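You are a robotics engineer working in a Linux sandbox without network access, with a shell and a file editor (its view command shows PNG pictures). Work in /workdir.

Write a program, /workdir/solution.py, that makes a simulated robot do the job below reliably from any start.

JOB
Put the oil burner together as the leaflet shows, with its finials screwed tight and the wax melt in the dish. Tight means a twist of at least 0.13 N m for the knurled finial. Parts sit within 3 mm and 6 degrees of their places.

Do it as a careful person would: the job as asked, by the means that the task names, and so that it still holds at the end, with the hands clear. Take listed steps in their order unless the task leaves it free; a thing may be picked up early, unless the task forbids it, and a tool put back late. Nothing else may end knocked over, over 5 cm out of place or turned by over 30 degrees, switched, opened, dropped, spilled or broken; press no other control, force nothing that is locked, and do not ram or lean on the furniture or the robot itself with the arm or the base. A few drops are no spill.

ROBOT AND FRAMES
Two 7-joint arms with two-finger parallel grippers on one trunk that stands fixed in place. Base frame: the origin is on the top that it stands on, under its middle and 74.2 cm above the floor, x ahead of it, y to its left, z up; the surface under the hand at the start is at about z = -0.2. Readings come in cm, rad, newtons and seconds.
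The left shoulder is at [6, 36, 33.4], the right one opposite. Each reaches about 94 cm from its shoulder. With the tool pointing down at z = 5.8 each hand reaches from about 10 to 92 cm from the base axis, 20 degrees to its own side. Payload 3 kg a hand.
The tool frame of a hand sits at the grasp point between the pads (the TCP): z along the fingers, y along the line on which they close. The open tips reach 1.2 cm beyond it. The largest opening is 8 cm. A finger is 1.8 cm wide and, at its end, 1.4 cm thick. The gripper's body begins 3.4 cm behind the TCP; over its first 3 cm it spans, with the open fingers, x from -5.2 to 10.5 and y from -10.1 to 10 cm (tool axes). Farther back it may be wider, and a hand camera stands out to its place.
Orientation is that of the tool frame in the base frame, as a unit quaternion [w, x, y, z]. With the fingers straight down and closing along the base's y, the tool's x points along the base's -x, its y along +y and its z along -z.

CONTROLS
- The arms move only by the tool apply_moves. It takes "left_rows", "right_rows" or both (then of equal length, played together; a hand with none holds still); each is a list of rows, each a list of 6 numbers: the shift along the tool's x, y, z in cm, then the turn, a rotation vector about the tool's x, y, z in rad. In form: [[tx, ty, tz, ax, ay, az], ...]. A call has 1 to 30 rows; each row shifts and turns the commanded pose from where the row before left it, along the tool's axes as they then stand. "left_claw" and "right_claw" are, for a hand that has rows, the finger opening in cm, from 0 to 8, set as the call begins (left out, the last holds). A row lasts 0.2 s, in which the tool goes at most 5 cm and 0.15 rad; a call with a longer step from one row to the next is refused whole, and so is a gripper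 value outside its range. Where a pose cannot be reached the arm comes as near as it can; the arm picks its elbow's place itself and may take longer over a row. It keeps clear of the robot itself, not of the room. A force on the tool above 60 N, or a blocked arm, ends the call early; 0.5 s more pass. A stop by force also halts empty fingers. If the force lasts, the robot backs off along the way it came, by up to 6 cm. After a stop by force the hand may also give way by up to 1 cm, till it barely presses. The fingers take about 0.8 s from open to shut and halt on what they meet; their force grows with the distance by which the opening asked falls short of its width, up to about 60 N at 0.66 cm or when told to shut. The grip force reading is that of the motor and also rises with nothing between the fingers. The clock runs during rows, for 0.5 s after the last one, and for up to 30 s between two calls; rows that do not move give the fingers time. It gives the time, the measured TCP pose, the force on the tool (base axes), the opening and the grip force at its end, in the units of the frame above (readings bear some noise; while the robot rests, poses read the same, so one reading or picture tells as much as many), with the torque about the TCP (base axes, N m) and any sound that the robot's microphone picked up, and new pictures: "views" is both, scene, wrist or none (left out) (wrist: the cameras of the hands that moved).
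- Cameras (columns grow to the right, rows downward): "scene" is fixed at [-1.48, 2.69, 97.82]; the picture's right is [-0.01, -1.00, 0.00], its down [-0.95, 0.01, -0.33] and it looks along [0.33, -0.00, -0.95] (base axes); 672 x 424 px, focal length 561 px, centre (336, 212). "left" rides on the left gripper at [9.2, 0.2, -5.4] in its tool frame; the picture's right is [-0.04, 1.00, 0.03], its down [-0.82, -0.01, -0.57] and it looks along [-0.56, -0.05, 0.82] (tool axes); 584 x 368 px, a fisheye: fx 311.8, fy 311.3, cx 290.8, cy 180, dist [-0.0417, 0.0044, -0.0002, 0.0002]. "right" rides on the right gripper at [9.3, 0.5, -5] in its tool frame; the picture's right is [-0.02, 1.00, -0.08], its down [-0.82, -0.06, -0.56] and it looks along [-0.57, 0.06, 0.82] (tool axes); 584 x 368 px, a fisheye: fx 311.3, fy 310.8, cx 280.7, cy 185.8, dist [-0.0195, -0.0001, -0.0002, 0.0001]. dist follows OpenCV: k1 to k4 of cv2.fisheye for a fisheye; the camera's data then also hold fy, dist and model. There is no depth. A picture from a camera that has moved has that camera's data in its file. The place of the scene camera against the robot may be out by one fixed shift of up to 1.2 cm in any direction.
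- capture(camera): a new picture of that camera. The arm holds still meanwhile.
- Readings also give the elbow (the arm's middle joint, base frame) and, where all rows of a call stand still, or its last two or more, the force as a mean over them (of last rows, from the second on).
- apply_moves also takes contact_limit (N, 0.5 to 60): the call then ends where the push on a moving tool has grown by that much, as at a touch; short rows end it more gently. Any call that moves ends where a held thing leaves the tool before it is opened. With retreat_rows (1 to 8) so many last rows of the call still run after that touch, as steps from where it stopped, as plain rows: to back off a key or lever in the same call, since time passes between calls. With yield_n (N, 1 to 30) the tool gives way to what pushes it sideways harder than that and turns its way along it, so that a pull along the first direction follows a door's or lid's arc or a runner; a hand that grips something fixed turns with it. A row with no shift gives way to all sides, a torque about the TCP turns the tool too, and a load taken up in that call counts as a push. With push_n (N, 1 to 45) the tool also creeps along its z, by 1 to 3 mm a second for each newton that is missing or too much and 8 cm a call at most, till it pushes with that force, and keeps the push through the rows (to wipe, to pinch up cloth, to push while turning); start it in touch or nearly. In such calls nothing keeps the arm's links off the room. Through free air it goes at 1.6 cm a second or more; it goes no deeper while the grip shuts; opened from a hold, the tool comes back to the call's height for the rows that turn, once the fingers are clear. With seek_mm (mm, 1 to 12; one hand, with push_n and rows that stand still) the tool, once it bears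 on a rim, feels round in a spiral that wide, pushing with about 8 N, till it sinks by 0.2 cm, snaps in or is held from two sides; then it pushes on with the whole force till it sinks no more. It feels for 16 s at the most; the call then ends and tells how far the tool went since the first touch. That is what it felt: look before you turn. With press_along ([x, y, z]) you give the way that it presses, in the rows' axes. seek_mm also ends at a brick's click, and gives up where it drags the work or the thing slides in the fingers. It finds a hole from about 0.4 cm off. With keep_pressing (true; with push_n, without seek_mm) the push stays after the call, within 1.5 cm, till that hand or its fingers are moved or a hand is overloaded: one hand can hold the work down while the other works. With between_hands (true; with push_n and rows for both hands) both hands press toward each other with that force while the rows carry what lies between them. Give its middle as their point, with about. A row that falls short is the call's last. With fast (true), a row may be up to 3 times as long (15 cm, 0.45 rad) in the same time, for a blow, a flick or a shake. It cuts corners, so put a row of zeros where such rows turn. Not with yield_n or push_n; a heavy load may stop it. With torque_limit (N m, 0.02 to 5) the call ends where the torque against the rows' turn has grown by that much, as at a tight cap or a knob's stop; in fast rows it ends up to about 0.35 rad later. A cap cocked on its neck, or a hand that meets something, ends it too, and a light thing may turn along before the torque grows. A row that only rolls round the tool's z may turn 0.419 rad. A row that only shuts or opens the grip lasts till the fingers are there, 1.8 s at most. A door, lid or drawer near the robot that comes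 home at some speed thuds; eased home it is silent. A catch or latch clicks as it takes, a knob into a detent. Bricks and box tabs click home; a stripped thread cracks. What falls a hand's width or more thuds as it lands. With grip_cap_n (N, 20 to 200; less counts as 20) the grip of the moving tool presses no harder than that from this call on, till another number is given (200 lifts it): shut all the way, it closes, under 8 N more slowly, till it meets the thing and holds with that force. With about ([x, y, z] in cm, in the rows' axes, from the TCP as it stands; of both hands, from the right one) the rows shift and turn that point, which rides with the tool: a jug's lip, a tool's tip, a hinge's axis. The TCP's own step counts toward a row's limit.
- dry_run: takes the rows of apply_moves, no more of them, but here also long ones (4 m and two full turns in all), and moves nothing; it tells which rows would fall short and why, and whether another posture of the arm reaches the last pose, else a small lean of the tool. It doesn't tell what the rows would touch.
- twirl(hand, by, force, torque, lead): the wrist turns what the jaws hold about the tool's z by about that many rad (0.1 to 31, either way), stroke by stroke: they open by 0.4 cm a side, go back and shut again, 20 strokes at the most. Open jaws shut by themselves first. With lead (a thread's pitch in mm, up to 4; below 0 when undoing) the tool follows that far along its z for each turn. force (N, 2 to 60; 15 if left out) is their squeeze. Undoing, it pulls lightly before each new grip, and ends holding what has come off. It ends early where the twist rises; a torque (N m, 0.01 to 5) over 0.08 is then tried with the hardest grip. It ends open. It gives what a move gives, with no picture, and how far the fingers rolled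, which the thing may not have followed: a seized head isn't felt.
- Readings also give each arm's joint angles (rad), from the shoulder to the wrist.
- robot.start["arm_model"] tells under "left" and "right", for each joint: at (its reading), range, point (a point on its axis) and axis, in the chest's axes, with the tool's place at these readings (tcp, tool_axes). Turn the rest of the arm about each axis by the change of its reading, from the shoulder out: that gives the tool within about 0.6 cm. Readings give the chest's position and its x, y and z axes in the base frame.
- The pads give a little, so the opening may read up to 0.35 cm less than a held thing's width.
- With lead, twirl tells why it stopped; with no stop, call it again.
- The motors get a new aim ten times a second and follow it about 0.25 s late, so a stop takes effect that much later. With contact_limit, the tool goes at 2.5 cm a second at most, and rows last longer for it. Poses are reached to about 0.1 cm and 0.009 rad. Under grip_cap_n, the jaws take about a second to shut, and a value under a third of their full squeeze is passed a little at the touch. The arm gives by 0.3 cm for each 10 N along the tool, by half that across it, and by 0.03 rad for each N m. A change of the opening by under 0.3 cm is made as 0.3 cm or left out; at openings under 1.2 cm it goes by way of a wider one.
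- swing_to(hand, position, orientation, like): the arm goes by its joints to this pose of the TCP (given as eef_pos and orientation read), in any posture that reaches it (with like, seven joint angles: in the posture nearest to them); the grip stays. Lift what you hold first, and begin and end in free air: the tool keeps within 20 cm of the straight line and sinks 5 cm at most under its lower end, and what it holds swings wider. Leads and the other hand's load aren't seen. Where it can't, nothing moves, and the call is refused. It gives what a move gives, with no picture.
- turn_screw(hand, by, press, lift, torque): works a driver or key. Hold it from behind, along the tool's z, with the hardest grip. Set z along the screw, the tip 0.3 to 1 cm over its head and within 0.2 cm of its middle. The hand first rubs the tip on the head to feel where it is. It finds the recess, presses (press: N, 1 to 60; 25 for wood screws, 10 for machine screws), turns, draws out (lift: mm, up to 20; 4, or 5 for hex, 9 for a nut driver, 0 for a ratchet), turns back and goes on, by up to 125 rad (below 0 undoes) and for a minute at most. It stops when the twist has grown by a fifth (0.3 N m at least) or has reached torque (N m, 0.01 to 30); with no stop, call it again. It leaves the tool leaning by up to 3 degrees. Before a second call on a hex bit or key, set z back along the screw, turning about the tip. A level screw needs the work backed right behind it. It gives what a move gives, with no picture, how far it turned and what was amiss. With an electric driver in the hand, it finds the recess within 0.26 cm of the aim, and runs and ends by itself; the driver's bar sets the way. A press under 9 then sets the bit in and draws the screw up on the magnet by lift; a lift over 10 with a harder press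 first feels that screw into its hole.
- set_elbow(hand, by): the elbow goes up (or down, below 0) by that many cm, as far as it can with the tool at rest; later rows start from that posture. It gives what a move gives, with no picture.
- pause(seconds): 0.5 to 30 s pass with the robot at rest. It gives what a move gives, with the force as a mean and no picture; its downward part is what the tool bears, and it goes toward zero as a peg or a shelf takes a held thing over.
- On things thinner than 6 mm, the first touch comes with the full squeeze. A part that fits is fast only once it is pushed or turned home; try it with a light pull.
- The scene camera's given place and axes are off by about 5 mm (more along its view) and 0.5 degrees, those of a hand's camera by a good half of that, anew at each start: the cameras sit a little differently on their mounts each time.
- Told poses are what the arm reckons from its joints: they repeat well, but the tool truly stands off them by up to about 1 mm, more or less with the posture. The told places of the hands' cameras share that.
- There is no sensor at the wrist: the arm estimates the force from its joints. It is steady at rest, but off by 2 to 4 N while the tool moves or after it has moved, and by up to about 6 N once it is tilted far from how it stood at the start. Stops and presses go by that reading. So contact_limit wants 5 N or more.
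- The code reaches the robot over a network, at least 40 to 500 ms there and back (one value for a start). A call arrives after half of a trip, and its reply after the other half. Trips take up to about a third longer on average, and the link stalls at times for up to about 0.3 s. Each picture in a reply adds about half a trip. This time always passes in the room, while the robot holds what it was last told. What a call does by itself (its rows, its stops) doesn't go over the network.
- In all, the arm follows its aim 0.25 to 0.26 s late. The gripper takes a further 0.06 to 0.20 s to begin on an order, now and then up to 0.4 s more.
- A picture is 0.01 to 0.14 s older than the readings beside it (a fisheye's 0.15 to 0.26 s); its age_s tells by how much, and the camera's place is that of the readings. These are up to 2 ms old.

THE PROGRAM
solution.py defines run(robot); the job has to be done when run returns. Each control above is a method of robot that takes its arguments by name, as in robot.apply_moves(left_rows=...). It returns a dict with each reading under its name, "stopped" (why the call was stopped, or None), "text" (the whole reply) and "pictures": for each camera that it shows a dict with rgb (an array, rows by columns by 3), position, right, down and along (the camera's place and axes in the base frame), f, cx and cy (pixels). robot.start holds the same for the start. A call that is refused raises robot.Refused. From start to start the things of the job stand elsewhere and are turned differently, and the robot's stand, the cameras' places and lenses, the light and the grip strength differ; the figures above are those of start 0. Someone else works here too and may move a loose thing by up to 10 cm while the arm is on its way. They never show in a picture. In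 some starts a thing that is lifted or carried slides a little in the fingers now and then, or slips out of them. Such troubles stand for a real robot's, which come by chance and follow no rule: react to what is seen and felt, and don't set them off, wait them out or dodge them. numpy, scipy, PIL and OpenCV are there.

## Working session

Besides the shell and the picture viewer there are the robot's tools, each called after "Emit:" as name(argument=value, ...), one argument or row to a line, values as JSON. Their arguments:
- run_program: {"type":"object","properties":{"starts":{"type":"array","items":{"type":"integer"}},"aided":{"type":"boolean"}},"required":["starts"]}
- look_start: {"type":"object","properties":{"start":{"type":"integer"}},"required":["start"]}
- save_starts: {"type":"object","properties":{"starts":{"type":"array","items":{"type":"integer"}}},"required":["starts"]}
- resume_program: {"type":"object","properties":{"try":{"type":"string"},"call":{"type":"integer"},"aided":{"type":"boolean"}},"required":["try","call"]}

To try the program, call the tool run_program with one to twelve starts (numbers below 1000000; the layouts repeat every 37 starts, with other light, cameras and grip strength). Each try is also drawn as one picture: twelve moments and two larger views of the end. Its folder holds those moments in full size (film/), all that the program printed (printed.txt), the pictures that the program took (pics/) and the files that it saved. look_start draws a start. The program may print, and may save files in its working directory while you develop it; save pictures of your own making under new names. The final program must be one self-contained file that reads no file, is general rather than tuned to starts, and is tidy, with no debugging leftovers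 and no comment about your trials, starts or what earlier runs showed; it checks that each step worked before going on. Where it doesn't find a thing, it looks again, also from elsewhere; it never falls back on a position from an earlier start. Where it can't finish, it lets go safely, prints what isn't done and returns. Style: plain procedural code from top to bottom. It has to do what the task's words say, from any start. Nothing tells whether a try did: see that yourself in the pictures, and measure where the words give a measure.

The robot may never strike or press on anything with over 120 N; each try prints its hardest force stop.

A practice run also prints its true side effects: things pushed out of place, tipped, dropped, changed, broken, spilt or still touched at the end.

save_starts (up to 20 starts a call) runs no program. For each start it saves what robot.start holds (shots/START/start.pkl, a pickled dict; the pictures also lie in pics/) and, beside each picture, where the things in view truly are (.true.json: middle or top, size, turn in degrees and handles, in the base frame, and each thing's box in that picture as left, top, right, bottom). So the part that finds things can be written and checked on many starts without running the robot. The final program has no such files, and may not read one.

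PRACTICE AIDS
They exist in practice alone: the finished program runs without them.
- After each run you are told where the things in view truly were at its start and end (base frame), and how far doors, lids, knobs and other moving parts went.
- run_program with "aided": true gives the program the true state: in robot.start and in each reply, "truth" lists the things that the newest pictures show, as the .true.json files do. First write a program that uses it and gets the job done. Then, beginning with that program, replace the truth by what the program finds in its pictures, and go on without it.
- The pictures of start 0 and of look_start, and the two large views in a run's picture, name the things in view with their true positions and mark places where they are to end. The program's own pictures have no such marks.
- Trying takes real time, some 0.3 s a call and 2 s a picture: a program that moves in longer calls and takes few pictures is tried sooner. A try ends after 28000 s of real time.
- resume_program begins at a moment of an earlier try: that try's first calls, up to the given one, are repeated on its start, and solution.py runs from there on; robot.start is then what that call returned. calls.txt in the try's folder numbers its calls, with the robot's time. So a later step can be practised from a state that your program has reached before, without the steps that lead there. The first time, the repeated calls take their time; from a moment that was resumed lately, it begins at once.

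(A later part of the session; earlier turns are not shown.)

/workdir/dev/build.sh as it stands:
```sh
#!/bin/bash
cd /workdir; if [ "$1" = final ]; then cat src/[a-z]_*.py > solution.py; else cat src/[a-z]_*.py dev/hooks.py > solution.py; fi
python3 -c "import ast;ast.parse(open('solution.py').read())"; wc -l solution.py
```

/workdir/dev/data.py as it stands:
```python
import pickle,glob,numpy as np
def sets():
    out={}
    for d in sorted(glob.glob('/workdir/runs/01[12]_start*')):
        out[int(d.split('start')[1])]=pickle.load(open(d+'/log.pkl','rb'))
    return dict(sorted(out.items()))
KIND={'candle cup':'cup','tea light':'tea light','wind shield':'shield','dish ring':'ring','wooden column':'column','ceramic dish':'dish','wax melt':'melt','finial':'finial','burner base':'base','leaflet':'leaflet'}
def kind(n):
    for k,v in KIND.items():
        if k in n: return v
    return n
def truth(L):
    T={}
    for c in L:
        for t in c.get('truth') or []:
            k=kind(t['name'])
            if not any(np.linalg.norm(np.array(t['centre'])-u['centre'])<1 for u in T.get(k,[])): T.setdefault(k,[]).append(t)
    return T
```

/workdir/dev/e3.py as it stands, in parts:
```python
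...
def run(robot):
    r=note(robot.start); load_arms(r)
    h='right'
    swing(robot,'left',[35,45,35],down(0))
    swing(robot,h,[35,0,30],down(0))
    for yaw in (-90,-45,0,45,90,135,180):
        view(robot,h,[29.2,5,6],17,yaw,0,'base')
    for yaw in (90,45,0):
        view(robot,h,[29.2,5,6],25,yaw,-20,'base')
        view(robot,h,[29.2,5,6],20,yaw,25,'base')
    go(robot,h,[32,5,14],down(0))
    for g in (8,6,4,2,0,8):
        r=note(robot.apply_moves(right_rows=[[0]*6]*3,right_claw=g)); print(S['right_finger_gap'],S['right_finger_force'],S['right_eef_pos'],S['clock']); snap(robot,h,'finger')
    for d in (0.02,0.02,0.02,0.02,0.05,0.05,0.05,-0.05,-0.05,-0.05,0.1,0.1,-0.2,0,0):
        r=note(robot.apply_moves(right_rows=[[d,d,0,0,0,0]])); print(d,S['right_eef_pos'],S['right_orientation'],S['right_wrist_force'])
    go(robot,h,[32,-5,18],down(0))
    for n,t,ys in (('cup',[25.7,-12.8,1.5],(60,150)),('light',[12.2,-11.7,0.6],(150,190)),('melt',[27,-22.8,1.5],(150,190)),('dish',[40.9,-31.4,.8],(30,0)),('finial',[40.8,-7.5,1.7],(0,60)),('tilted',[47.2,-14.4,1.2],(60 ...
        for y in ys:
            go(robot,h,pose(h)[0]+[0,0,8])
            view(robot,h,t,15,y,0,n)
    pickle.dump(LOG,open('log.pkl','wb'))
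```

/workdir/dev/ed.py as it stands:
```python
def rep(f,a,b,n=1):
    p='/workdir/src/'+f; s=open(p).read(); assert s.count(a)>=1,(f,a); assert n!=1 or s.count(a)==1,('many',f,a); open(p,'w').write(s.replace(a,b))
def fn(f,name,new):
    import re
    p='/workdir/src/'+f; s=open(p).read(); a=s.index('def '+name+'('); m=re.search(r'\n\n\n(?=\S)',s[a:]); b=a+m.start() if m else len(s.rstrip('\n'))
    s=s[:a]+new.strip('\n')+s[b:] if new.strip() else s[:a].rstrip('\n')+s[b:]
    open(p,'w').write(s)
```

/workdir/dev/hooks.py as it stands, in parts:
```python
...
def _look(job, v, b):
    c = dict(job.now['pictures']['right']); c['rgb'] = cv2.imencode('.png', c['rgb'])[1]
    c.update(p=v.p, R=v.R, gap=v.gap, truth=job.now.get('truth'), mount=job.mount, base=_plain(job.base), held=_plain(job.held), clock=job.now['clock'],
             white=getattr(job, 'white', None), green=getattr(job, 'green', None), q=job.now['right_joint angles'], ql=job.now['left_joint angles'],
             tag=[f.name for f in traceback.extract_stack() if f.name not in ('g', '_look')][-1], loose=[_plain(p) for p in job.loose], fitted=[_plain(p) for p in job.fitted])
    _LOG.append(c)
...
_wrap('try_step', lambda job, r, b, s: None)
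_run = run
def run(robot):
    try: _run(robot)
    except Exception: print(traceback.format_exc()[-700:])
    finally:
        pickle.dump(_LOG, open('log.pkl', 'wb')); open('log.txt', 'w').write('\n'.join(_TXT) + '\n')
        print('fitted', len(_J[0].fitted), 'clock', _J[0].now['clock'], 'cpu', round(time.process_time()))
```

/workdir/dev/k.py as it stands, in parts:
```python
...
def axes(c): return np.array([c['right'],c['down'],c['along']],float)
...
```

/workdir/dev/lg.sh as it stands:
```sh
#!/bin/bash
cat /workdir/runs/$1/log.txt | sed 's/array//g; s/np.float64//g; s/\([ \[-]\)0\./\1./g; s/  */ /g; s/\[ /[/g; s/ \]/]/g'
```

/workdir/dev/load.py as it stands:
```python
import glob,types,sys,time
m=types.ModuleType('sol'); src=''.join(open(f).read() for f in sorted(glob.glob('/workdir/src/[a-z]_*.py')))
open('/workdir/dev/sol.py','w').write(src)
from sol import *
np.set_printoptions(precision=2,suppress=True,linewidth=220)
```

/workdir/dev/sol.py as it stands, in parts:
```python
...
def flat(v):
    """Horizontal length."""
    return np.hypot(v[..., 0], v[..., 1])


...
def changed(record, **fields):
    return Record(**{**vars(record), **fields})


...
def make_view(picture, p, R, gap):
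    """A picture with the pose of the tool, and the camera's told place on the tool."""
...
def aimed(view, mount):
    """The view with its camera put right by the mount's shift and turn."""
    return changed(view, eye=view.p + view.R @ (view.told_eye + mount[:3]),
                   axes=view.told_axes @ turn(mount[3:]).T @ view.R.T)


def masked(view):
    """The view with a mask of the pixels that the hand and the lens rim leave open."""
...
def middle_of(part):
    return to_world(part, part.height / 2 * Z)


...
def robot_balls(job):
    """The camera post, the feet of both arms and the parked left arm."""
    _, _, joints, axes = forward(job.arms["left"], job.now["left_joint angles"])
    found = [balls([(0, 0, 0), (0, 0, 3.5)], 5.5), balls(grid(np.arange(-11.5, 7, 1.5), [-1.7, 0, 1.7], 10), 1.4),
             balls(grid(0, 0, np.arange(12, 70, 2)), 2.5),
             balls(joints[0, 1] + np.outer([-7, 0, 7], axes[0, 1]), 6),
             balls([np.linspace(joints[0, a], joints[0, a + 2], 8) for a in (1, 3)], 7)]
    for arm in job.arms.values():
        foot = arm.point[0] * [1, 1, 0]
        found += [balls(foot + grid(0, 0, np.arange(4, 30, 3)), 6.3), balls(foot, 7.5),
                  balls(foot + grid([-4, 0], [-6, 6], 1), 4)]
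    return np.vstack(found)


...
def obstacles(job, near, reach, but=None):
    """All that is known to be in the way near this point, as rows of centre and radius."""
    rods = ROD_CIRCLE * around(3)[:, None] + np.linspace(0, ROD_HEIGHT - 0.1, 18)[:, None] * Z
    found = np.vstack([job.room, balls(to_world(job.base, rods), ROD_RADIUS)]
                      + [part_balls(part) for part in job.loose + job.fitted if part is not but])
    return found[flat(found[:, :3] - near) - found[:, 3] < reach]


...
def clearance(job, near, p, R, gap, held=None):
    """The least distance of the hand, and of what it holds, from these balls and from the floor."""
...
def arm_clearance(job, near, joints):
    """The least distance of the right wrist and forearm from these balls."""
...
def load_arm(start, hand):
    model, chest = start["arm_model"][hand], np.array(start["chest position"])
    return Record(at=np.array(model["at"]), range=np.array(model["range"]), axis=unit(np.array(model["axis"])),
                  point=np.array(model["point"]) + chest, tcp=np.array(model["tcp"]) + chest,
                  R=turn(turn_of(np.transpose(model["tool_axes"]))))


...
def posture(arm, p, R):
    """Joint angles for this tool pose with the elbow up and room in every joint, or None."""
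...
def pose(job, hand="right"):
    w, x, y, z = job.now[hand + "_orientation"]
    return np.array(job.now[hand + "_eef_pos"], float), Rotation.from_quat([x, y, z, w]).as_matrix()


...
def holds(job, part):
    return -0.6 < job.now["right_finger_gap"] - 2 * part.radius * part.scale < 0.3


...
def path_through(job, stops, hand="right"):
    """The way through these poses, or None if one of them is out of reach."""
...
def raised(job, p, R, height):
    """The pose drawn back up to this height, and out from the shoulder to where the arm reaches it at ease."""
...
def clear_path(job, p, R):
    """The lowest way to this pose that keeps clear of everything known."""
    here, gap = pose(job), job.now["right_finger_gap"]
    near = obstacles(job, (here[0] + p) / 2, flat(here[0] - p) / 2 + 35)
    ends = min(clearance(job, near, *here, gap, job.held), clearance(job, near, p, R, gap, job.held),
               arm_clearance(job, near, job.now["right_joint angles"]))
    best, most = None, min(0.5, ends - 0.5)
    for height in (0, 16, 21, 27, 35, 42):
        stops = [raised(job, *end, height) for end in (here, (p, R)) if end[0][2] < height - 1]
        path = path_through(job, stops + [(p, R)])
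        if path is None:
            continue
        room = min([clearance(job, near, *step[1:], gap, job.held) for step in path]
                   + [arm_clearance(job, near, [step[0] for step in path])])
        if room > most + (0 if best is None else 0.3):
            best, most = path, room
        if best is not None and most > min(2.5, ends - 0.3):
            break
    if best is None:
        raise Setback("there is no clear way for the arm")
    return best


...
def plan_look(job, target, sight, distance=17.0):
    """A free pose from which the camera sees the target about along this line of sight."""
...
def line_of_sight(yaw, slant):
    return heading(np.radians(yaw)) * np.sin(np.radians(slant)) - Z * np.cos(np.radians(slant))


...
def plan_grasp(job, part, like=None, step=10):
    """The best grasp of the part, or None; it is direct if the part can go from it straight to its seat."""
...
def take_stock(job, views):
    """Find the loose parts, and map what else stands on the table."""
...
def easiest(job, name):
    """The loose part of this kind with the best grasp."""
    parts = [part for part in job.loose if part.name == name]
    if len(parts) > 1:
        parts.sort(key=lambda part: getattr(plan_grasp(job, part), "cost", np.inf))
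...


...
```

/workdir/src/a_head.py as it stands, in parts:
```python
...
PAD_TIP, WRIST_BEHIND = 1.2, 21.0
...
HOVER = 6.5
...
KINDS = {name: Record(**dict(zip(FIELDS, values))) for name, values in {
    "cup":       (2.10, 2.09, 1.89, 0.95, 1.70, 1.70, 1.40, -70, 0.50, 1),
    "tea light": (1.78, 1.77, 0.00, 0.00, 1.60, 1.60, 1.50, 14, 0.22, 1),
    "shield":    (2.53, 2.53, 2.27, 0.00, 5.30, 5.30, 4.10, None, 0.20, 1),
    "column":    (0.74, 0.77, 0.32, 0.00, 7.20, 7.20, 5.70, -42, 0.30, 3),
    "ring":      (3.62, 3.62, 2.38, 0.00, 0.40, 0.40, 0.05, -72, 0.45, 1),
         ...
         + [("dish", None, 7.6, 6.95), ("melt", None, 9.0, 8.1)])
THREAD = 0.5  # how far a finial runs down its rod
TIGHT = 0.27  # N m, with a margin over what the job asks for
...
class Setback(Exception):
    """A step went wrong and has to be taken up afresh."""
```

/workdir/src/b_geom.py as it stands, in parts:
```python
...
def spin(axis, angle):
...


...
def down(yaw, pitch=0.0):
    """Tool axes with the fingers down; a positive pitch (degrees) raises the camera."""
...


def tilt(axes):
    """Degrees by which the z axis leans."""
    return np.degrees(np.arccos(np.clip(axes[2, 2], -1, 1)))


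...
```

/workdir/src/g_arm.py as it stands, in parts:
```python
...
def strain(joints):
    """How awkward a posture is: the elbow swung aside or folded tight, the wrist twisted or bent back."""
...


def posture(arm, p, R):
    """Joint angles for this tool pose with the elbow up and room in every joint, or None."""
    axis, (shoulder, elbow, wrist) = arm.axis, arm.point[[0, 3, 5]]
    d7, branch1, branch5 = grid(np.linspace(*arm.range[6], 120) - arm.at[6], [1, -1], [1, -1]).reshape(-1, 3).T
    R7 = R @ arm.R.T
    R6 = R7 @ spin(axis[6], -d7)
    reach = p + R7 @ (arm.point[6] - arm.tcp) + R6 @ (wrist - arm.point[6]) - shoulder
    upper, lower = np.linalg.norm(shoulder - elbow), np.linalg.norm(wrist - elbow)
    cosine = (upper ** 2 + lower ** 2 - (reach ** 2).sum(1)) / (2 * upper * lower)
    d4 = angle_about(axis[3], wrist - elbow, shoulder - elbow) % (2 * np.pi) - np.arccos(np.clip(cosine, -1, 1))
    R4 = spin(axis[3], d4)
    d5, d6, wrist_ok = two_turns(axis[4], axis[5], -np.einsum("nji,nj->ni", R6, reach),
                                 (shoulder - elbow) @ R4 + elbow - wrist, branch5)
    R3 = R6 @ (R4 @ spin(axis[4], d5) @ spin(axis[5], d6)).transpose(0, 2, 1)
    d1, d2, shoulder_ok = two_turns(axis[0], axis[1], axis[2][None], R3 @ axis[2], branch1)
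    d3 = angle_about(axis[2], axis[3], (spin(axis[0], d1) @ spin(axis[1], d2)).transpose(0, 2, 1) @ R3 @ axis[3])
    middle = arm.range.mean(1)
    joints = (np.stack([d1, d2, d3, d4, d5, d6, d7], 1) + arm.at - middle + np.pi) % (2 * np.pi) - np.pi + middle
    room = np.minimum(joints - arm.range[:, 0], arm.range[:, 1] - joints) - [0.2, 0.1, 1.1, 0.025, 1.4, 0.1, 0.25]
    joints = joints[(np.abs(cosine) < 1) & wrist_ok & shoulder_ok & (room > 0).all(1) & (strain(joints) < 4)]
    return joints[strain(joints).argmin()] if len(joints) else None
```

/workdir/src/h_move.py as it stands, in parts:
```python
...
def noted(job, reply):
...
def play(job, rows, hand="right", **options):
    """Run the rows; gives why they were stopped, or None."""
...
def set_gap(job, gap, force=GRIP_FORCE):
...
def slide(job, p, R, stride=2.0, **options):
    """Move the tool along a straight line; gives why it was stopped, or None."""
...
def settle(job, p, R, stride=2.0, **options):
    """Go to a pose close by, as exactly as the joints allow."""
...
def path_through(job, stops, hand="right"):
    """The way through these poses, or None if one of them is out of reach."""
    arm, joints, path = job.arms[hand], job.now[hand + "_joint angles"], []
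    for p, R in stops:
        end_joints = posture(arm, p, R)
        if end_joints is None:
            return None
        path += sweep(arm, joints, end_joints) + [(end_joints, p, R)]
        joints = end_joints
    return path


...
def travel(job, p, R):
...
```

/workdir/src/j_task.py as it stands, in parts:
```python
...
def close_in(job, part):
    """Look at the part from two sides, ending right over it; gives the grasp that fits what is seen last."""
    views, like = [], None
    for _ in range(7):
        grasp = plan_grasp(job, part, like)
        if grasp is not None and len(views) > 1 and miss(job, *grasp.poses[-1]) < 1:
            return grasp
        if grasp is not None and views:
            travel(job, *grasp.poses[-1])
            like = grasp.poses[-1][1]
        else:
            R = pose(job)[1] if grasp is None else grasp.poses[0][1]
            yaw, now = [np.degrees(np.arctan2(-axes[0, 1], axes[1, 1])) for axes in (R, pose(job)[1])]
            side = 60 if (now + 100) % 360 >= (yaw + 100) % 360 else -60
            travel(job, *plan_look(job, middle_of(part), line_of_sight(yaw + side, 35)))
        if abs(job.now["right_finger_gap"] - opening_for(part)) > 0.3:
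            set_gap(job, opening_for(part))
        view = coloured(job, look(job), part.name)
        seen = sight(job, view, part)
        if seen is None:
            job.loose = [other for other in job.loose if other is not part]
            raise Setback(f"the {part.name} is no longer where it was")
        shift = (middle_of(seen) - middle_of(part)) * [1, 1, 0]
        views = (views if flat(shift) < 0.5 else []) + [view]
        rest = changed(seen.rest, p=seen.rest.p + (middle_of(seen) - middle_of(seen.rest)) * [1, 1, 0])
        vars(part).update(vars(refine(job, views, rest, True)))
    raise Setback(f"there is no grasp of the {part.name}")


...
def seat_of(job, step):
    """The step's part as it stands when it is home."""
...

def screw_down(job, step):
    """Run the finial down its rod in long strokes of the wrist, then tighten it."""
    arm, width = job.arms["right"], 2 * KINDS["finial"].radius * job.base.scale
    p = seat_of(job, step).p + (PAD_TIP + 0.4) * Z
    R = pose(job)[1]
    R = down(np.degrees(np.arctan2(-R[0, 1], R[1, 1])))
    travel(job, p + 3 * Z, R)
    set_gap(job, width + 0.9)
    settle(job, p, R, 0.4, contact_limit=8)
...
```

```bash
cd /workdir/dev; cat > rj.py <<'E'
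# rebuild a job from a run's log
from prep import *
import sys,os
st=pickle.load(open('/workdir/shots/0/start.pkl','rb'))
arms={h:load_arm(st,h) for h in('left','right')}
def part_of(d):
    p=Record(**d,outline=ring_outline if d['name']=='ring' else round_outline); return changed(p,rest=p)
def views_of(run):
    L=pickle.load(open(f'/workdir/runs/{run}/log.pkl','rb')); V=[]
    for c in L:
        c['rgb']=cv2.imdecode(c['rgb'],1); V.append(changed(masked(aimed(make_view(c,c['p'],c['R'],c['gap']),L[-1]['mount'])),rgb=c['rgb'],tag=c['tag'],c=c))
    return V
def job_at(V,i,room=True):
    c=V[i].c; x,y,z,w=Rotation.from_matrix(c['R']).as_quat()
    job=Record(base=Record(**c['base'],outline=base_outline),white=c['white'],green=c['green'],mount=c['mount'],arms=arms,eye=V[0].told_eye,fitted=[],held=c['held'] and part_of(c['held']),
      now={'right_joint angles':c['q'],'left_joint angles':c['ql'],'right_eef_pos':c['p'],'right_orientation':[w,x,y,z],'right_finger_gap':c['gap']})
    if c.get('room') is not None: job.room=c['room']
    elif room: b=job.base.bare; job.base.bare=True; take_stock(job,V[:11]); job.base.bare=b
    job.loose=[part_of(d) for d in c['loose']]; job.fitted=[part_of(d) for d in c['fitted']]
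    return job
def explain(job,p,R):
    here, gap = pose(job), job.now["right_finger_gap"]
    near = obstacles(job, (here[0] + p) / 2, flat(here[0] - p) / 2 + 35)
    print('from',here[0],np.array(job.now['right_joint angles']),'to',p,posture(arms['right'],p,R),clearance(job, near, *here, gap, job.held), clearance(job, near, p, R, gap, job.held))
    for height in (0, 16, 21, 27, 35, 42):
        stops = [raised(job, *end, height) for end in (here, (p, R)) if end[0][2] < height - 1]
        path = path_through(job, stops + [(p, R)])
        if path is None: print(height,None); continue
        c=[clearance(job, near, *step[1:], gap, job.held) for step in path]; i=np.argmin(c)
        print(height,round(c[i],2),i,len(c),path[i][1],round(arm_clearance(job, near, [step[0] for step in path]),2))
E
python3 - <<'E'
from rj import *
for run in ('014_start0','014_start20'):
    V=views_of(run); job=job_at(V,-1); print([v.tag for v in V[-4:]])
    part=easiest(job,'finial' if run=='014_start0' else 'column') if job.held is None else None
    if part:
        g=plan_grasp(job,part); R=g.poses[0][1]
        yaw, now = [np.degrees(np.arctan2(-axes[0, 1], axes[1, 1])) for axes in (R, pose(job)[1])]
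        side = 60 if (now + 100) % 360 >= (yaw + 100) % 360 else -60
        explain(job,*plan_look(job, middle_of(part), line_of_sight(yaw + side, 35))); explain(job,*g.poses[-1])
E
./lg.sh 014_start20 | tail -22 | head -14
```

```text
['close_in', 'close_in', 'check_grip', 'see_seat']
from [26.86  8.64 14.02] [ 2.49  0.72 -1.33  2.35  0.99  0.87  2.07] to [  1.83 -19.3    6.61] [ 2.36  0.1  -0.14  2.94 -0.6   0.95 -0.09] 2.466541180876356 3.9378503006231487
0 -5.72 19 37 [  6.47 -11.14   3.94] -7.62
16 -5.7 63 76 [ 3.08 -4.16 13.49] -6.22
21 -4.91 63 79 [ 4.97 -1.84 16.33] -7.81
27 -3.89 64 78 [-4.67 -6.65 26.04] -7.94
35 -3.43 61 81 [-1.09  0.29 33.66] -7.95
42 -3.76 61 83 [-1.55  1.7  41.04] -6.69
from [26.86  8.64 14.02] [ 2.49  0.72 -1.33  2.35  0.99  0.87  2.07] to [  9.72 -17.45   6.39] [ 1.24  0.08  0.13  2.89 -0.03  0.87  0.01] 2.466541180876356 2.8339332829336716
0 -1.85 6 26 [21.15 -3.3   4.18] 1.29
16 -2.45 23 85 [22.93  0.53  1.52] 1.16
21 -3.61 13 87 [22.93 -0.24  0.69] 1.12
27 0.07 81 88 [ 11.03 -10.07  27.  ] 0.69
35 0.02 81 90 [11.54 -7.2  35.  ] 0.71
42 0.01 82 93 [12.1  -4.14 38.29] 0.67
['check_grip', 'see_seat', 'close_in', 'close_in']
from [24.15 31.41 12.74] [ 0.5   1.13  1.13  1.52 -1.07  1.2  -0.1 ] to [24.11 29.93 12.79] [ 1.29  0.6   0.    1.8   0.16  0.59 -0.67] 3.9006050970903816 3.9733679204735246
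0 0.44 2 6 [16.88 28.07  5.22] -0.88
16 0.54 2 8 [21.61 29.11  9.  ] 0.2
21 -0.68 5 11 [24.15 31.42 21.  ] -0.04
27 -1.55 5 13 [23.99 30.91 23.54] 0.14
35 -1.0 4 16 [24.92 30.44 23.71] 1.38
42 -0.27 15 20 [24.89 30.6  27.53] 2.43
from [24.15 31.41 12.74] [ 0.5   1.13  1.13  1.52 -1.07  1.2  -0.1 ] to [24.13 31.41 12.74] [ 1.3   0.7   0.01  1.59 -0.01  0.86  0.44] 3.9006050970903816 2.6760723067435226
0 -1.14 4 10 [19.86 28.49  5.4 ] 0.27
16 0.54 2 15 [21.61 29.11  9.  ] 0.2
21 -0.71 9 18 [24.14 31.42 21.  ] -0.04
27 -1.55 5 20 [23.99 30.91 23.54] 0.14
35 -1.0 4 23 [24.92 30.44 23.71] 1.38
42 0.67 6 27 [26.21 31.28 31.23] 1.87
245 stop [34.2 9.74 7.77] [.5, 1.2, 2.0] ['contact_limit'] []
245 lower .08
250 base True [.05 -.02 .] .95
250 SEAT #29 (True, ([.02, .02, -.01]), 'column[34.15 9.7 4.94] t0 c0.45 e0.76 err[-.05 . -.06] T0')
256 sight #30 column[24.12 31.42 3.49] t0 c0.70 e0.89 err[.02 .02 -.01] T0
260 sight #31 column[24.05 31.6 3.49] t0 c0.66 e0.66 err[-.05 .2 -.01] T0
260 GRASP column[24.13 31.41 3.49] t0 c0.66 e0.87 err[.03 .01 -.01] T0 direct True room 1.50 tilt .00 cost .11
274 held 1.44 column[24.17 31.37 9.94] t0 c0.66 e0.87 err[-.03 -.03 -.06] T0
274 SETBACK travel there is no clear way for the arm
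274 SETBACK travel there is no clear way for the arm
274 SETBACK travel there is no clear way for the arm
274 SETBACK travel there is no clear way for the arm
274 SETBACK travel there is no clear way for the arm
274 SETBACK travel there is no clear way for the arm
```

```bash
cd /workdir/dev; grep -v apply_moves ../runs/014_start20/calls.txt | cut -c1-200; grep -v apply_moves ../runs/014_start0/calls.txt | cut -c1-200; grep -n "torque_limit" ../runs/014_start0/calls.txt | cut -c1-200; python3 - <<'E'
from rj import *
V=views_of('014_start20')
for v in V[24:]: print(v.c['clock'],v.tag,v.p,np.array(v.c['q']),posture(arms['right'],v.p,v.R))
E
sed -n 275,300p ../runs/014_start0/calls.txt | cut -c1-150
```

```text
130 208.1 s set_elbow
163 254.2 s set_elbow
167 259.6 s set_elbow
304 478.4 s twirl
305 507.4 s twirl
306 531.3 s twirl
307 561.9 s twirl
380 679.5 s twirl
381 708.3 s twirl
382 728.4 s twirl
383 771.1 s twirl
190.4 check_grip [29.69  9.28  9.8 ] [ 0.31  0.45  0.72  2.28 -0.28  0.64 -1.99] [ 1.06  0.34  0.01  2.28  0.23  0.63 -2.35]
204.5 see_seat [29.77  9.35 16.35] [ 0.19  0.3   0.86  2.28 -0.13  0.76 -2.09] [ 0.96  0.19  0.1   2.28  0.17  0.77 -2.3 ]
210.6 close_in [24.59 22.64 12.92] [ 0.96  0.5   0.31  1.97 -0.22  0.71 -2.26] [ 1.24  0.47  0.02  1.97 -0.01  0.7  -2.4 ]
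213.4 close_in [24.55 23.06 12.74] [ 1.1   0.49  0.17  1.95 -0.13  0.71 -1.62] [ 1.31  0.49 -0.04  1.95  0.03  0.7  -1.72]
231.3 check_grip [33.97  9.71 17.88] [ 0.85  0.19  0.17  2.26 -0.04  0.69 -2.  ] [ 0.92  0.19  0.1   2.26 -0.03  0.69 -2.01]
249.6 see_seat [34.18  9.68 17.86] [ 0.86  0.19  0.16  2.26 -0.06  0.69 -2.  ] [ 0.93  0.19  0.09  2.26 -0.04  0.69 -2.01]
256.0 close_in [24.88 30.1  12.81] [ 0.79  0.72  0.55  1.72 -0.28  0.73 -0.94] [ 1.24  0.63  0.03  1.72  0.21  0.71 -1.24]
260.4 close_in [24.15 31.41 12.74] [ 0.5   1.13  1.13  1.52 -1.07  1.2  -0.1 ] [ 1.32  0.7  -0.01  1.59  0.01  0.86 -0.62]
275 424.8 s apply_moves
276 425.8 s apply_moves
277 427.1 s apply_moves
278 429.3 s apply_moves
279 431.2 s apply_moves
280 432.0 s apply_moves
281 432.8 s apply_moves
282 433.6 s apply_moves
283 434.4 s apply_moves
284 435.2 s apply_moves
285 436.6 s apply_moves
286 439.8 s apply_moves
287 441.2 s apply_moves
288 444.2 s apply_moves
289 445.0 s apply_moves
290 445.8 s apply_moves
291 446.6 s apply_moves
292 447.4 s apply_moves
293 448.2 s apply_moves
294 449.6 s apply_moves
295 450.5 s apply_moves
296 451.5 s apply_moves
297 453.3 s apply_moves
298 454.1 s apply_moves
299 454.9 s apply_moves
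300 455.6 s apply_moves
```

```bash
cd /workdir/dev; python3 - <<'E'
from ed import *
s=open('hooks.py').read()
s=s.replace('''_run = run
def run(robot):
    try: _run(robot)''','''_TR = []
class _Proxy:
    def __init__(self, r): self._r = r
    def __getattr__(self, n):
        f = getattr(self._r, n)
        if n in ('start', 'Refused'): return f
        def g(**k):
            r = f(**k); rows = np.array(k.get('right_rows') or [[0] * 6])
            who = [x.name for x in traceback.extract_stack() if x.name not in ('g', 'play', 'slide')][-2:]
            if 'right_eef_pos' in r:
                _TR.append(f"{len(_TR) + 1} {r['clock']:.1f} {'/'.join(who)} {n if n != 'apply_moves' else ''} {len(rows)}{rows.sum(0)} { {a: b for a, b in k.items() if 'rows' not in a} } p{np.array(r['right_eef_pos'])} q{np.array(r['right_joint angles'])} F{np.array(r['right_wrist_force'])} M{np.array(r['right_moment'])} g{r['right_finger_gap']} "
                    + str([l[:160] for l in r['text'].split('\\n') if not l.startswith(('left_', 'right_', 'chest', 'clock', 'right joints', 'left joints', 'stops so', 'stopped in'))]) + (' STOP ' + str(r['stopped'])[:70] if r['stopped'] else ''))
            return r
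        return g
_run = run
def run(robot):
    try: _run(_Proxy(robot))''')
s=s.replace("open('log.txt', 'w')","open('trace.txt', 'w').write('\\n'.join(_TR) + '\\n'); open('log.txt', 'w')")
s=s.replace("white=getattr(job, 'white', None),","room=job.room, white=getattr(job, 'white', None),")
open('hooks.py','w').write(s)
rep('g_arm.py','& (room > 0).all(1) & (strain(joints) < 4)]','& (room > 0).all(1)\n                    & (reach[:, 0] > 3) & (strain(joints) < 4)]')
rep('g_arm.py','with the elbow up and room in every joint','with the elbow up, the wrist in front and room in every joint')
rep('h_move.py','''    arm, joints, path = job.arms[hand], job.now[hand + "_joint angles"], []
''','''    arm, joints, path = job.arms[hand], job.now[hand + "_joint angles"], []
    here_p, here_R = pose(job, hand)
    unrolled = posture(arm, here_p, here_R @ spin(Z, -joints[6]))
    if unrolled is not None:
        joints = np.r_[unrolled[:6], unrolled[6] + joints[6]]
''')
rep('b_geom.py','def tilt(axes):','''def yaw_of(R):
    """The yaw of tool axes in degrees, counted so that it does not wrap within the wrist's range."""
    return (np.degrees(np.arctan2(-R[0, 1], R[1, 1])) + 100) % 360 - 100


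def tilt(axes):''')
rep('j_task.py','''            R = pose(job)[1] if grasp is None else grasp.poses[0][1]
            yaw, now = [np.degrees(np.arctan2(-axes[0, 1], axes[1, 1])) for axes in (R, pose(job)[1])]
            side = 60 if (now + 100) % 360 >= (yaw + 100) % 360 else -60
''','''            yaw = yaw_of(pose(job)[1] if grasp is None else grasp.poses[0][1])
            side = 60 if yaw_of(pose(job)[1]) >= yaw else -60
''')
rep('j_task.py','''            R = pose(job)[1]
            yaw = (np.degrees(np.arctan2(-R[0, 1], R[1, 1])) + 100) % 360 - 100
''','''            yaw = yaw_of(pose(job)[1])
''')
fn('j_task.py','screw_down','''
def roll_to(job, angle, **options):
    """Roll the wrist to this joint angle, following the thread; gives the angle that it went."""
    before = job.now["right_joint angles"][6]
    count = int(abs(angle - before) / 0.4) + 1
    play(job, [np.array([0, 0, LEAD / (2 * np.pi), 0, 0, 1]) * (angle - before) / count] * count, **options)
    return job.now["right_joint angles"][6] - before


def screw_down(job, step):
    """Run the finial down its rod in long strokes of the wrist, then tighten it."""
    width = 2 * KINDS["finial"].radius * job.base.scale
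    first, last = job.arms["right"].range[6] + [0.35, -0.35]
    p, R = seat_of(job, step).p + (PAD_TIP + 0.4) * Z, down(yaw_of(pose(job)[1]))
    travel(job, p + 3 * Z, R)
    set_gap(job, width + 0.9)
    settle(job, p, R, 0.4, contact_limit=8)
    turned = 0.0
    for _ in range(12):
        roll_to(job, first)
        settle(job, p, down(yaw_of(pose(job)[1])))
        set_gap(job, 0)
        if abs(job.now["right_finger_gap"] - width) > 0.4:
            raise Setback("the finial is not on its rod")
        stroke = roll_to(job, last, torque_limit=0.12)
        while job.now["stopped"] and stroke > 1.0 and job.now["right_joint angles"][6] < last - 1:
            turned += stroke
            stroke = roll_to(job, last, torque_limit=0.12)
        turned += stroke
        snug = job.now["stopped"] and stroke < 1.0
        set_gap(job, width + 0.9)
        if snug or turned > 1.15 * 2 * np.pi * THREAD / LEAD:
            break
    for _ in range(8):
        roll_to(job, first + 1.5)
        settle(job, p, down(yaw_of(pose(job)[1])))
        set_gap(job, width + 0.9, force=200)
        reply = noted(job, job.robot.twirl(hand="right", by=2, force=15, torque=TIGHT, lead=10 * LEAD))
        if "rose to the torque" in reply["text"]:
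            slide(job, p + HOVER * Z, pose(job)[1], 1.5)
            return
    raise Setback("the finial does not come tight")
''')
rep('a_head.py','THREAD = 0.5  # how far a finial runs down its rod','THREAD, LEAD = 0.5, 0.1  # how far a finial runs down its rod, in all and in one turn')
E
sed -i 's/log.txt/${2:-log}.txt/' lg.sh; ./build.sh
```

```text
1519 solution.py
```

Emit:
run_program(
  starts=[20,0,13],
  aided=true,
)

```text
start 20: the program ran to its end; ended at 418 s after 291 calls; force stops 0; side effects: none; picture: runs/015_start20/film.png
truly, at the start (base frame, cm): candle cup middle [32.5, -0.8, 0.9], turned 105.0 degrees; pink tea light middle [15.5, -1.9, 0.0], turned 169.0 degrees; glass wind shield middle [54.2, -11.4, 1.8], turned 14.0 degrees; brass dish ring middle [36.4, 28.9, 1.2], turned -92.0 degrees; wooden column middle [24.6, 23.1, 3.5], turned -11.0 degrees; wooden column middle [21.9, 26.4, 3.5], turned -47.0 degrees; wooden column middle [24.1, 31.4, 3.5], turned -85.0 degrees; ceramic dish middle [46.7, -25.2, 0.2], turned -168.0 degrees; lavender wax melt middle [40.7, 12.6, 0.9], turned 45.0 degrees; knurled finial middle [22.7, -24.9, 0.2], turned -58.0 degrees; knurled finial middle [39.0, -3.9, 1.1], turned 139.0 degrees; knurled finial middle [30.3, -25.9, 0.2], turned 55.0 degrees; blue t-shirt middle [40.4, 57.3, 2.0], its own corners (two of the hem, then the upper outer ends) [[34.0, 58.6, -0.6], [37.6, 50.1, -0.6], [40.8, 47.7, -0.7], [35.3, 65.2, -0.7]], the middle of its top edge [50.5, 56.1, -0.6], 20% lying open; oil burner leaflet middle [60.0, 15.9, 12.5], turned -88.0 degrees; laundry detergent middle [64.8, -36.3, 13.5], turned 150.0 degrees; clothes peg middle [89.5, -5.9, 10.7], turned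 150.0 degrees
truly, at the end (base frame, cm): candle cup middle [29.8, 9.3, 2.4], turned 139.0 degrees; pink tea light middle [29.9, 9.3, 3.4], turned 119.0 degrees; glass wind shield middle [29.7, 9.4, 4.1], turned 88.0 degrees; brass dish ring middle [36.4, 28.9, 1.2], turned -92.0 degrees; wooden column middle [34.2, 9.7, 5.0], turned -5.0 degrees; wooden column middle [21.9, 26.4, 3.5], turned -47.0 degrees; wooden column middle [24.1, 31.4, 3.5], turned -85.0 degrees; ceramic dish middle [46.7, -25.2, 0.2], turned -168.0 degrees; lavender wax melt middle [40.7, 12.6, 0.9], turned 45.0 degrees; knurled finial middle [22.7, -24.9, 0.2], turned -58.0 degrees; knurled finial middle [39.0, -3.9, 1.1], turned 139.0 degrees; knurled finial middle [30.3, -25.9, 0.2], turned 55.0 degrees; marble burner base middle [29.8, 9.3, 4.9], turned -85.0 degrees; green work board middle [33.0, 9.6, 0.3], turned -85.0 degrees; blue t-shirt middle [40.4, 57.3, 2.0], its own corners (two of the hem, then the upper outer ends) [[34.0, 58.6, -0.6], [37.6, 50.1, -0.6], [40.8, 47.7, -0.7], [35.3, 65.2, -0.7]], the middle of its top edge [50.5, 56.1, -0.6], 20% lying open; oil burner leaflet middle [60.0, 15.9, 12.5], turned -88.0 degrees
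truly, parts that move: clothes peg jaw turns from 0 (shut) to 21 (open) degrees: -0 at the start, -0 to -0 on the way, -0 at the end
tea light: the fingers missed the tea light
column: the arm did not reach its pose
column: the arm did not reach its pose
column: the arm did not reach its pose
column: the arm did not reach its pose
column: the arm did not reach its pose
column: the arm did not reach its pose
column: the arm did not reach its pose
column: the arm did not reach its pose
column: the arm did not reach its pose
column: the arm did not reach its pose
Stopped: the column could not be fitted. Not done: column, column, ring, finial, finial, finial, dish, melt
fitted 4 clock 417.8 cpu 37

start 0: the program ran to its end; ended at 1091 s after 689 calls; force stops 0; side effects: none; picture: runs/015_start0/film.png
truly, at the start (base frame, cm): candle cup middle [25.7, -12.8, 1.5], turned -102.0 degrees; pink tea light middle [12.2, -11.7, 0.6], turned 45.0 degrees; glass wind shield middle [40.2, 13.8, 3.3], turned 165.0 degrees; brass dish ring middle [36.6, 24.3, 1.8], turned 89.0 degrees; wooden column middle [24.7, 17.7, 4.2], turned -57.0 degrees; wooden column middle [24.5, 23.3, 4.2], turned 152.0 degrees; wooden column middle [25.5, 26.8, 4.2], turned -128.0 degrees; ceramic dish middle [40.9, -31.4, 0.8], turned -69.0 degrees; lavender wax melt middle [27.0, -22.8, 1.5], turned -121.0 degrees; knurled finial middle [47.2, -14.4, 1.2], turned -7.0 degrees; knurled finial middle [40.8, -7.5, 1.7], turned -60.0 degrees; knurled finial middle [9.0, -21.7, 0.8], turned 62.0 degrees; oil burner leaflet middle [60.3, 9.4, 13.0], turned -88.0 degrees; clothes peg middle [86.8, -24.9, 11.3], turned 140.0 degrees; clothes peg jaw middle [87.5, -24.3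, 11.3], turned to -0.0 degrees (shut 0.0, open 21.0); laundry detergent middle [61.0, -42.7, 14.1], turned 69.0 degrees
truly, at the end (base frame, cm): candle cup middle [29.3, 4.9, 3.0], turned -130.0 degrees; pink tea light middle [29.3, 4.9, 4.0], turned -43.0 degrees; glass wind shield middle [29.3, 4.9, 4.8], turned -171.0 degrees; brass dish ring middle [28.8, 4.0, 9.5], turned 153.0 degrees; wooden column middle [33.7, 5.1, 5.7], turned -29.0 degrees; wooden column middle [26.8, 8.7, 5.7], turned 154.0 degrees; wooden column middle [27.2, 0.9, 5.7], turned -158.0 degrees; ceramic dish middle [29.3, 4.8, 10.0], turned 4.0 degrees; lavender wax melt middle [29.3, 4.9, 11.0], turned -149.0 degrees; knurled finial middle [26.9, 8.7, 11.0], turned -128.0 degrees; knurled finial middle [33.8, 5.1, 10.9], turned -171.0 degrees; knurled finial middle [27.3, 0.9, 11.0], turned 137.0 degrees; marble burner base middle [29.3, 4.9, 5.7], turned -87.0 degrees; green work board middle [32.6, 5.1, 0.9], turned -87.0 degrees; oil burner leaflet middle [60.3, 9.4, 13.0], turned -88.0 degrees
truly, parts that move: clothes peg jaw turns from 0 (shut) to 21 (open) degrees: -0 at the start, -0 to -0 on the way, -0 at the end
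finial: the finial does not come tight
finial: the finial does not come tight
finial: the finial does not come tight
melt: there is no clear way for the arm
fitted 12 clock 1090.5 cpu 44

start 13: the program ran to its end; ended at 951 s after 420 calls; force stops 0; side effects: none; picture: runs/015_start13/film.png
truly, at the start (base frame, cm): candle cup middle [8.0, -4.4, 0.1], turned -86.0 degrees; pink tea light middle [24.9, -16.2, 0.9], turned 175.0 degrees; glass wind shield middle [42.7, -15.2, 2.8], turned -108.0 degrees; brass dish ring middle [42.6, 23.8, 1.3], turned -87.0 degrees; wooden column middle [29.5, 18.5, 3.8], turned -115.0 degrees; wooden column middle [28.8, 25.1, 3.8], turned -30.0 degrees; wooden column middle [31.9, 31.0, 3.8], turned 93.0 degrees; ceramic dish middle [22.9, -33.0, 0.3], turned -177.0 degrees; lavender wax melt middle [43.8, 0.6, 1.0], turned 165.0 degrees; knurled finial middle [14.0, -19.7, 0.3], turned -65.0 degrees; knurled finial middle [39.2, -29.8, 0.3], turned 139.0 degrees; knurled finial middle [39.6, -19.3, 1.2], turned -156.0 degrees; oil burner leaflet middle [61.7, 4.3, 12.5], turned -94.0 degrees; blue t-shirt middle [52.1, 49.7, 2.0], its own corners (two of the hem, then the upper outer ends) [[46.1, 52.1, -0.6], [47.9, 43.2, -0.6], [50.6, 40.1, -0.7], [48.7, 58.3, -0.7]], the middle of its top edge [61.8, 46.5, -0.6], 20% lying open; green work board middle [35.5, 4.3, 0.4], turned -96.0 degrees; marble burner base middle [32.0, 4.7, 5.3], turned -96.0 degrees
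truly, at the end (base frame, cm): candle cup middle [31.9, 4.2, 2.6], turned -111.0 degrees; pink tea light middle [31.9, 4.2, 3.6], turned 119.0 degrees; glass wind shield middle [31.9, 4.2, 4.4], turned -154.0 degrees; brass dish ring middle [42.4, 23.2, 1.3], turned -87.0 degrees; wooden column middle [36.5, 3.6, 5.4], turned -95.0 degrees; wooden column middle [30.0, 8.5, 5.4], turned -9.0 degrees; wooden column middle [29.1, 0.4, 5.4], turned 66.0 degrees; ceramic dish middle [22.9, -33.0, 0.3], turned -177.0 degrees; lavender wax melt middle [43.7, 0.1, 1.0], turned 165.0 degrees; knurled finial middle [14.0, -19.7, 0.3], turned -65.0 degrees; knurled finial middle [39.2, -29.8, 0.3], turned 139.0 degrees; knurled finial middle [39.4, -19.9, 1.2], turned -156.0 degrees; oil burner leaflet middle [61.7, 4.3, 12.5], turned -94.0 degrees; marble burner base middle [31.9, 4.1, 5.3], turned -96.0 degrees; green work board middle [35.3, 3.8, 0.4], turned -96.0 degrees; blue t-shirt middle [52.1, 49.7, 2.0], its own corners (two of the hem, then the upper outer ends) [[46.1, 52.1, -0.6], [47.9, 43.2, -0.6], [50.6, 40.1, -0.7], [48.7, 58.3, -0.7]], the middle of its top edge [61.8, 46.5, -0.6], 20% lying open
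truly, parts that move: clothes peg jaw turns from 0 (shut) to 21 (open) degrees: -0 at the start, -0 to -0 on the way, -0 at the end
ring: there is no grasp of the ring
ring: there is no grasp of the ring
ring: there is no grasp of the ring
ring: there is no grasp of the ring
ring: there is no grasp of the ring
ring: there is no grasp of the ring
ring: there is no grasp of the ring
ring: there is no grasp of the ring
ring: there is no grasp of the ring
ring: there is no grasp of the ring
Stopped: the ring could not be fitted. Not done: ring, finial, finial, finial, dish, melt
fitted 6 clock 950.5 cpu 55
```

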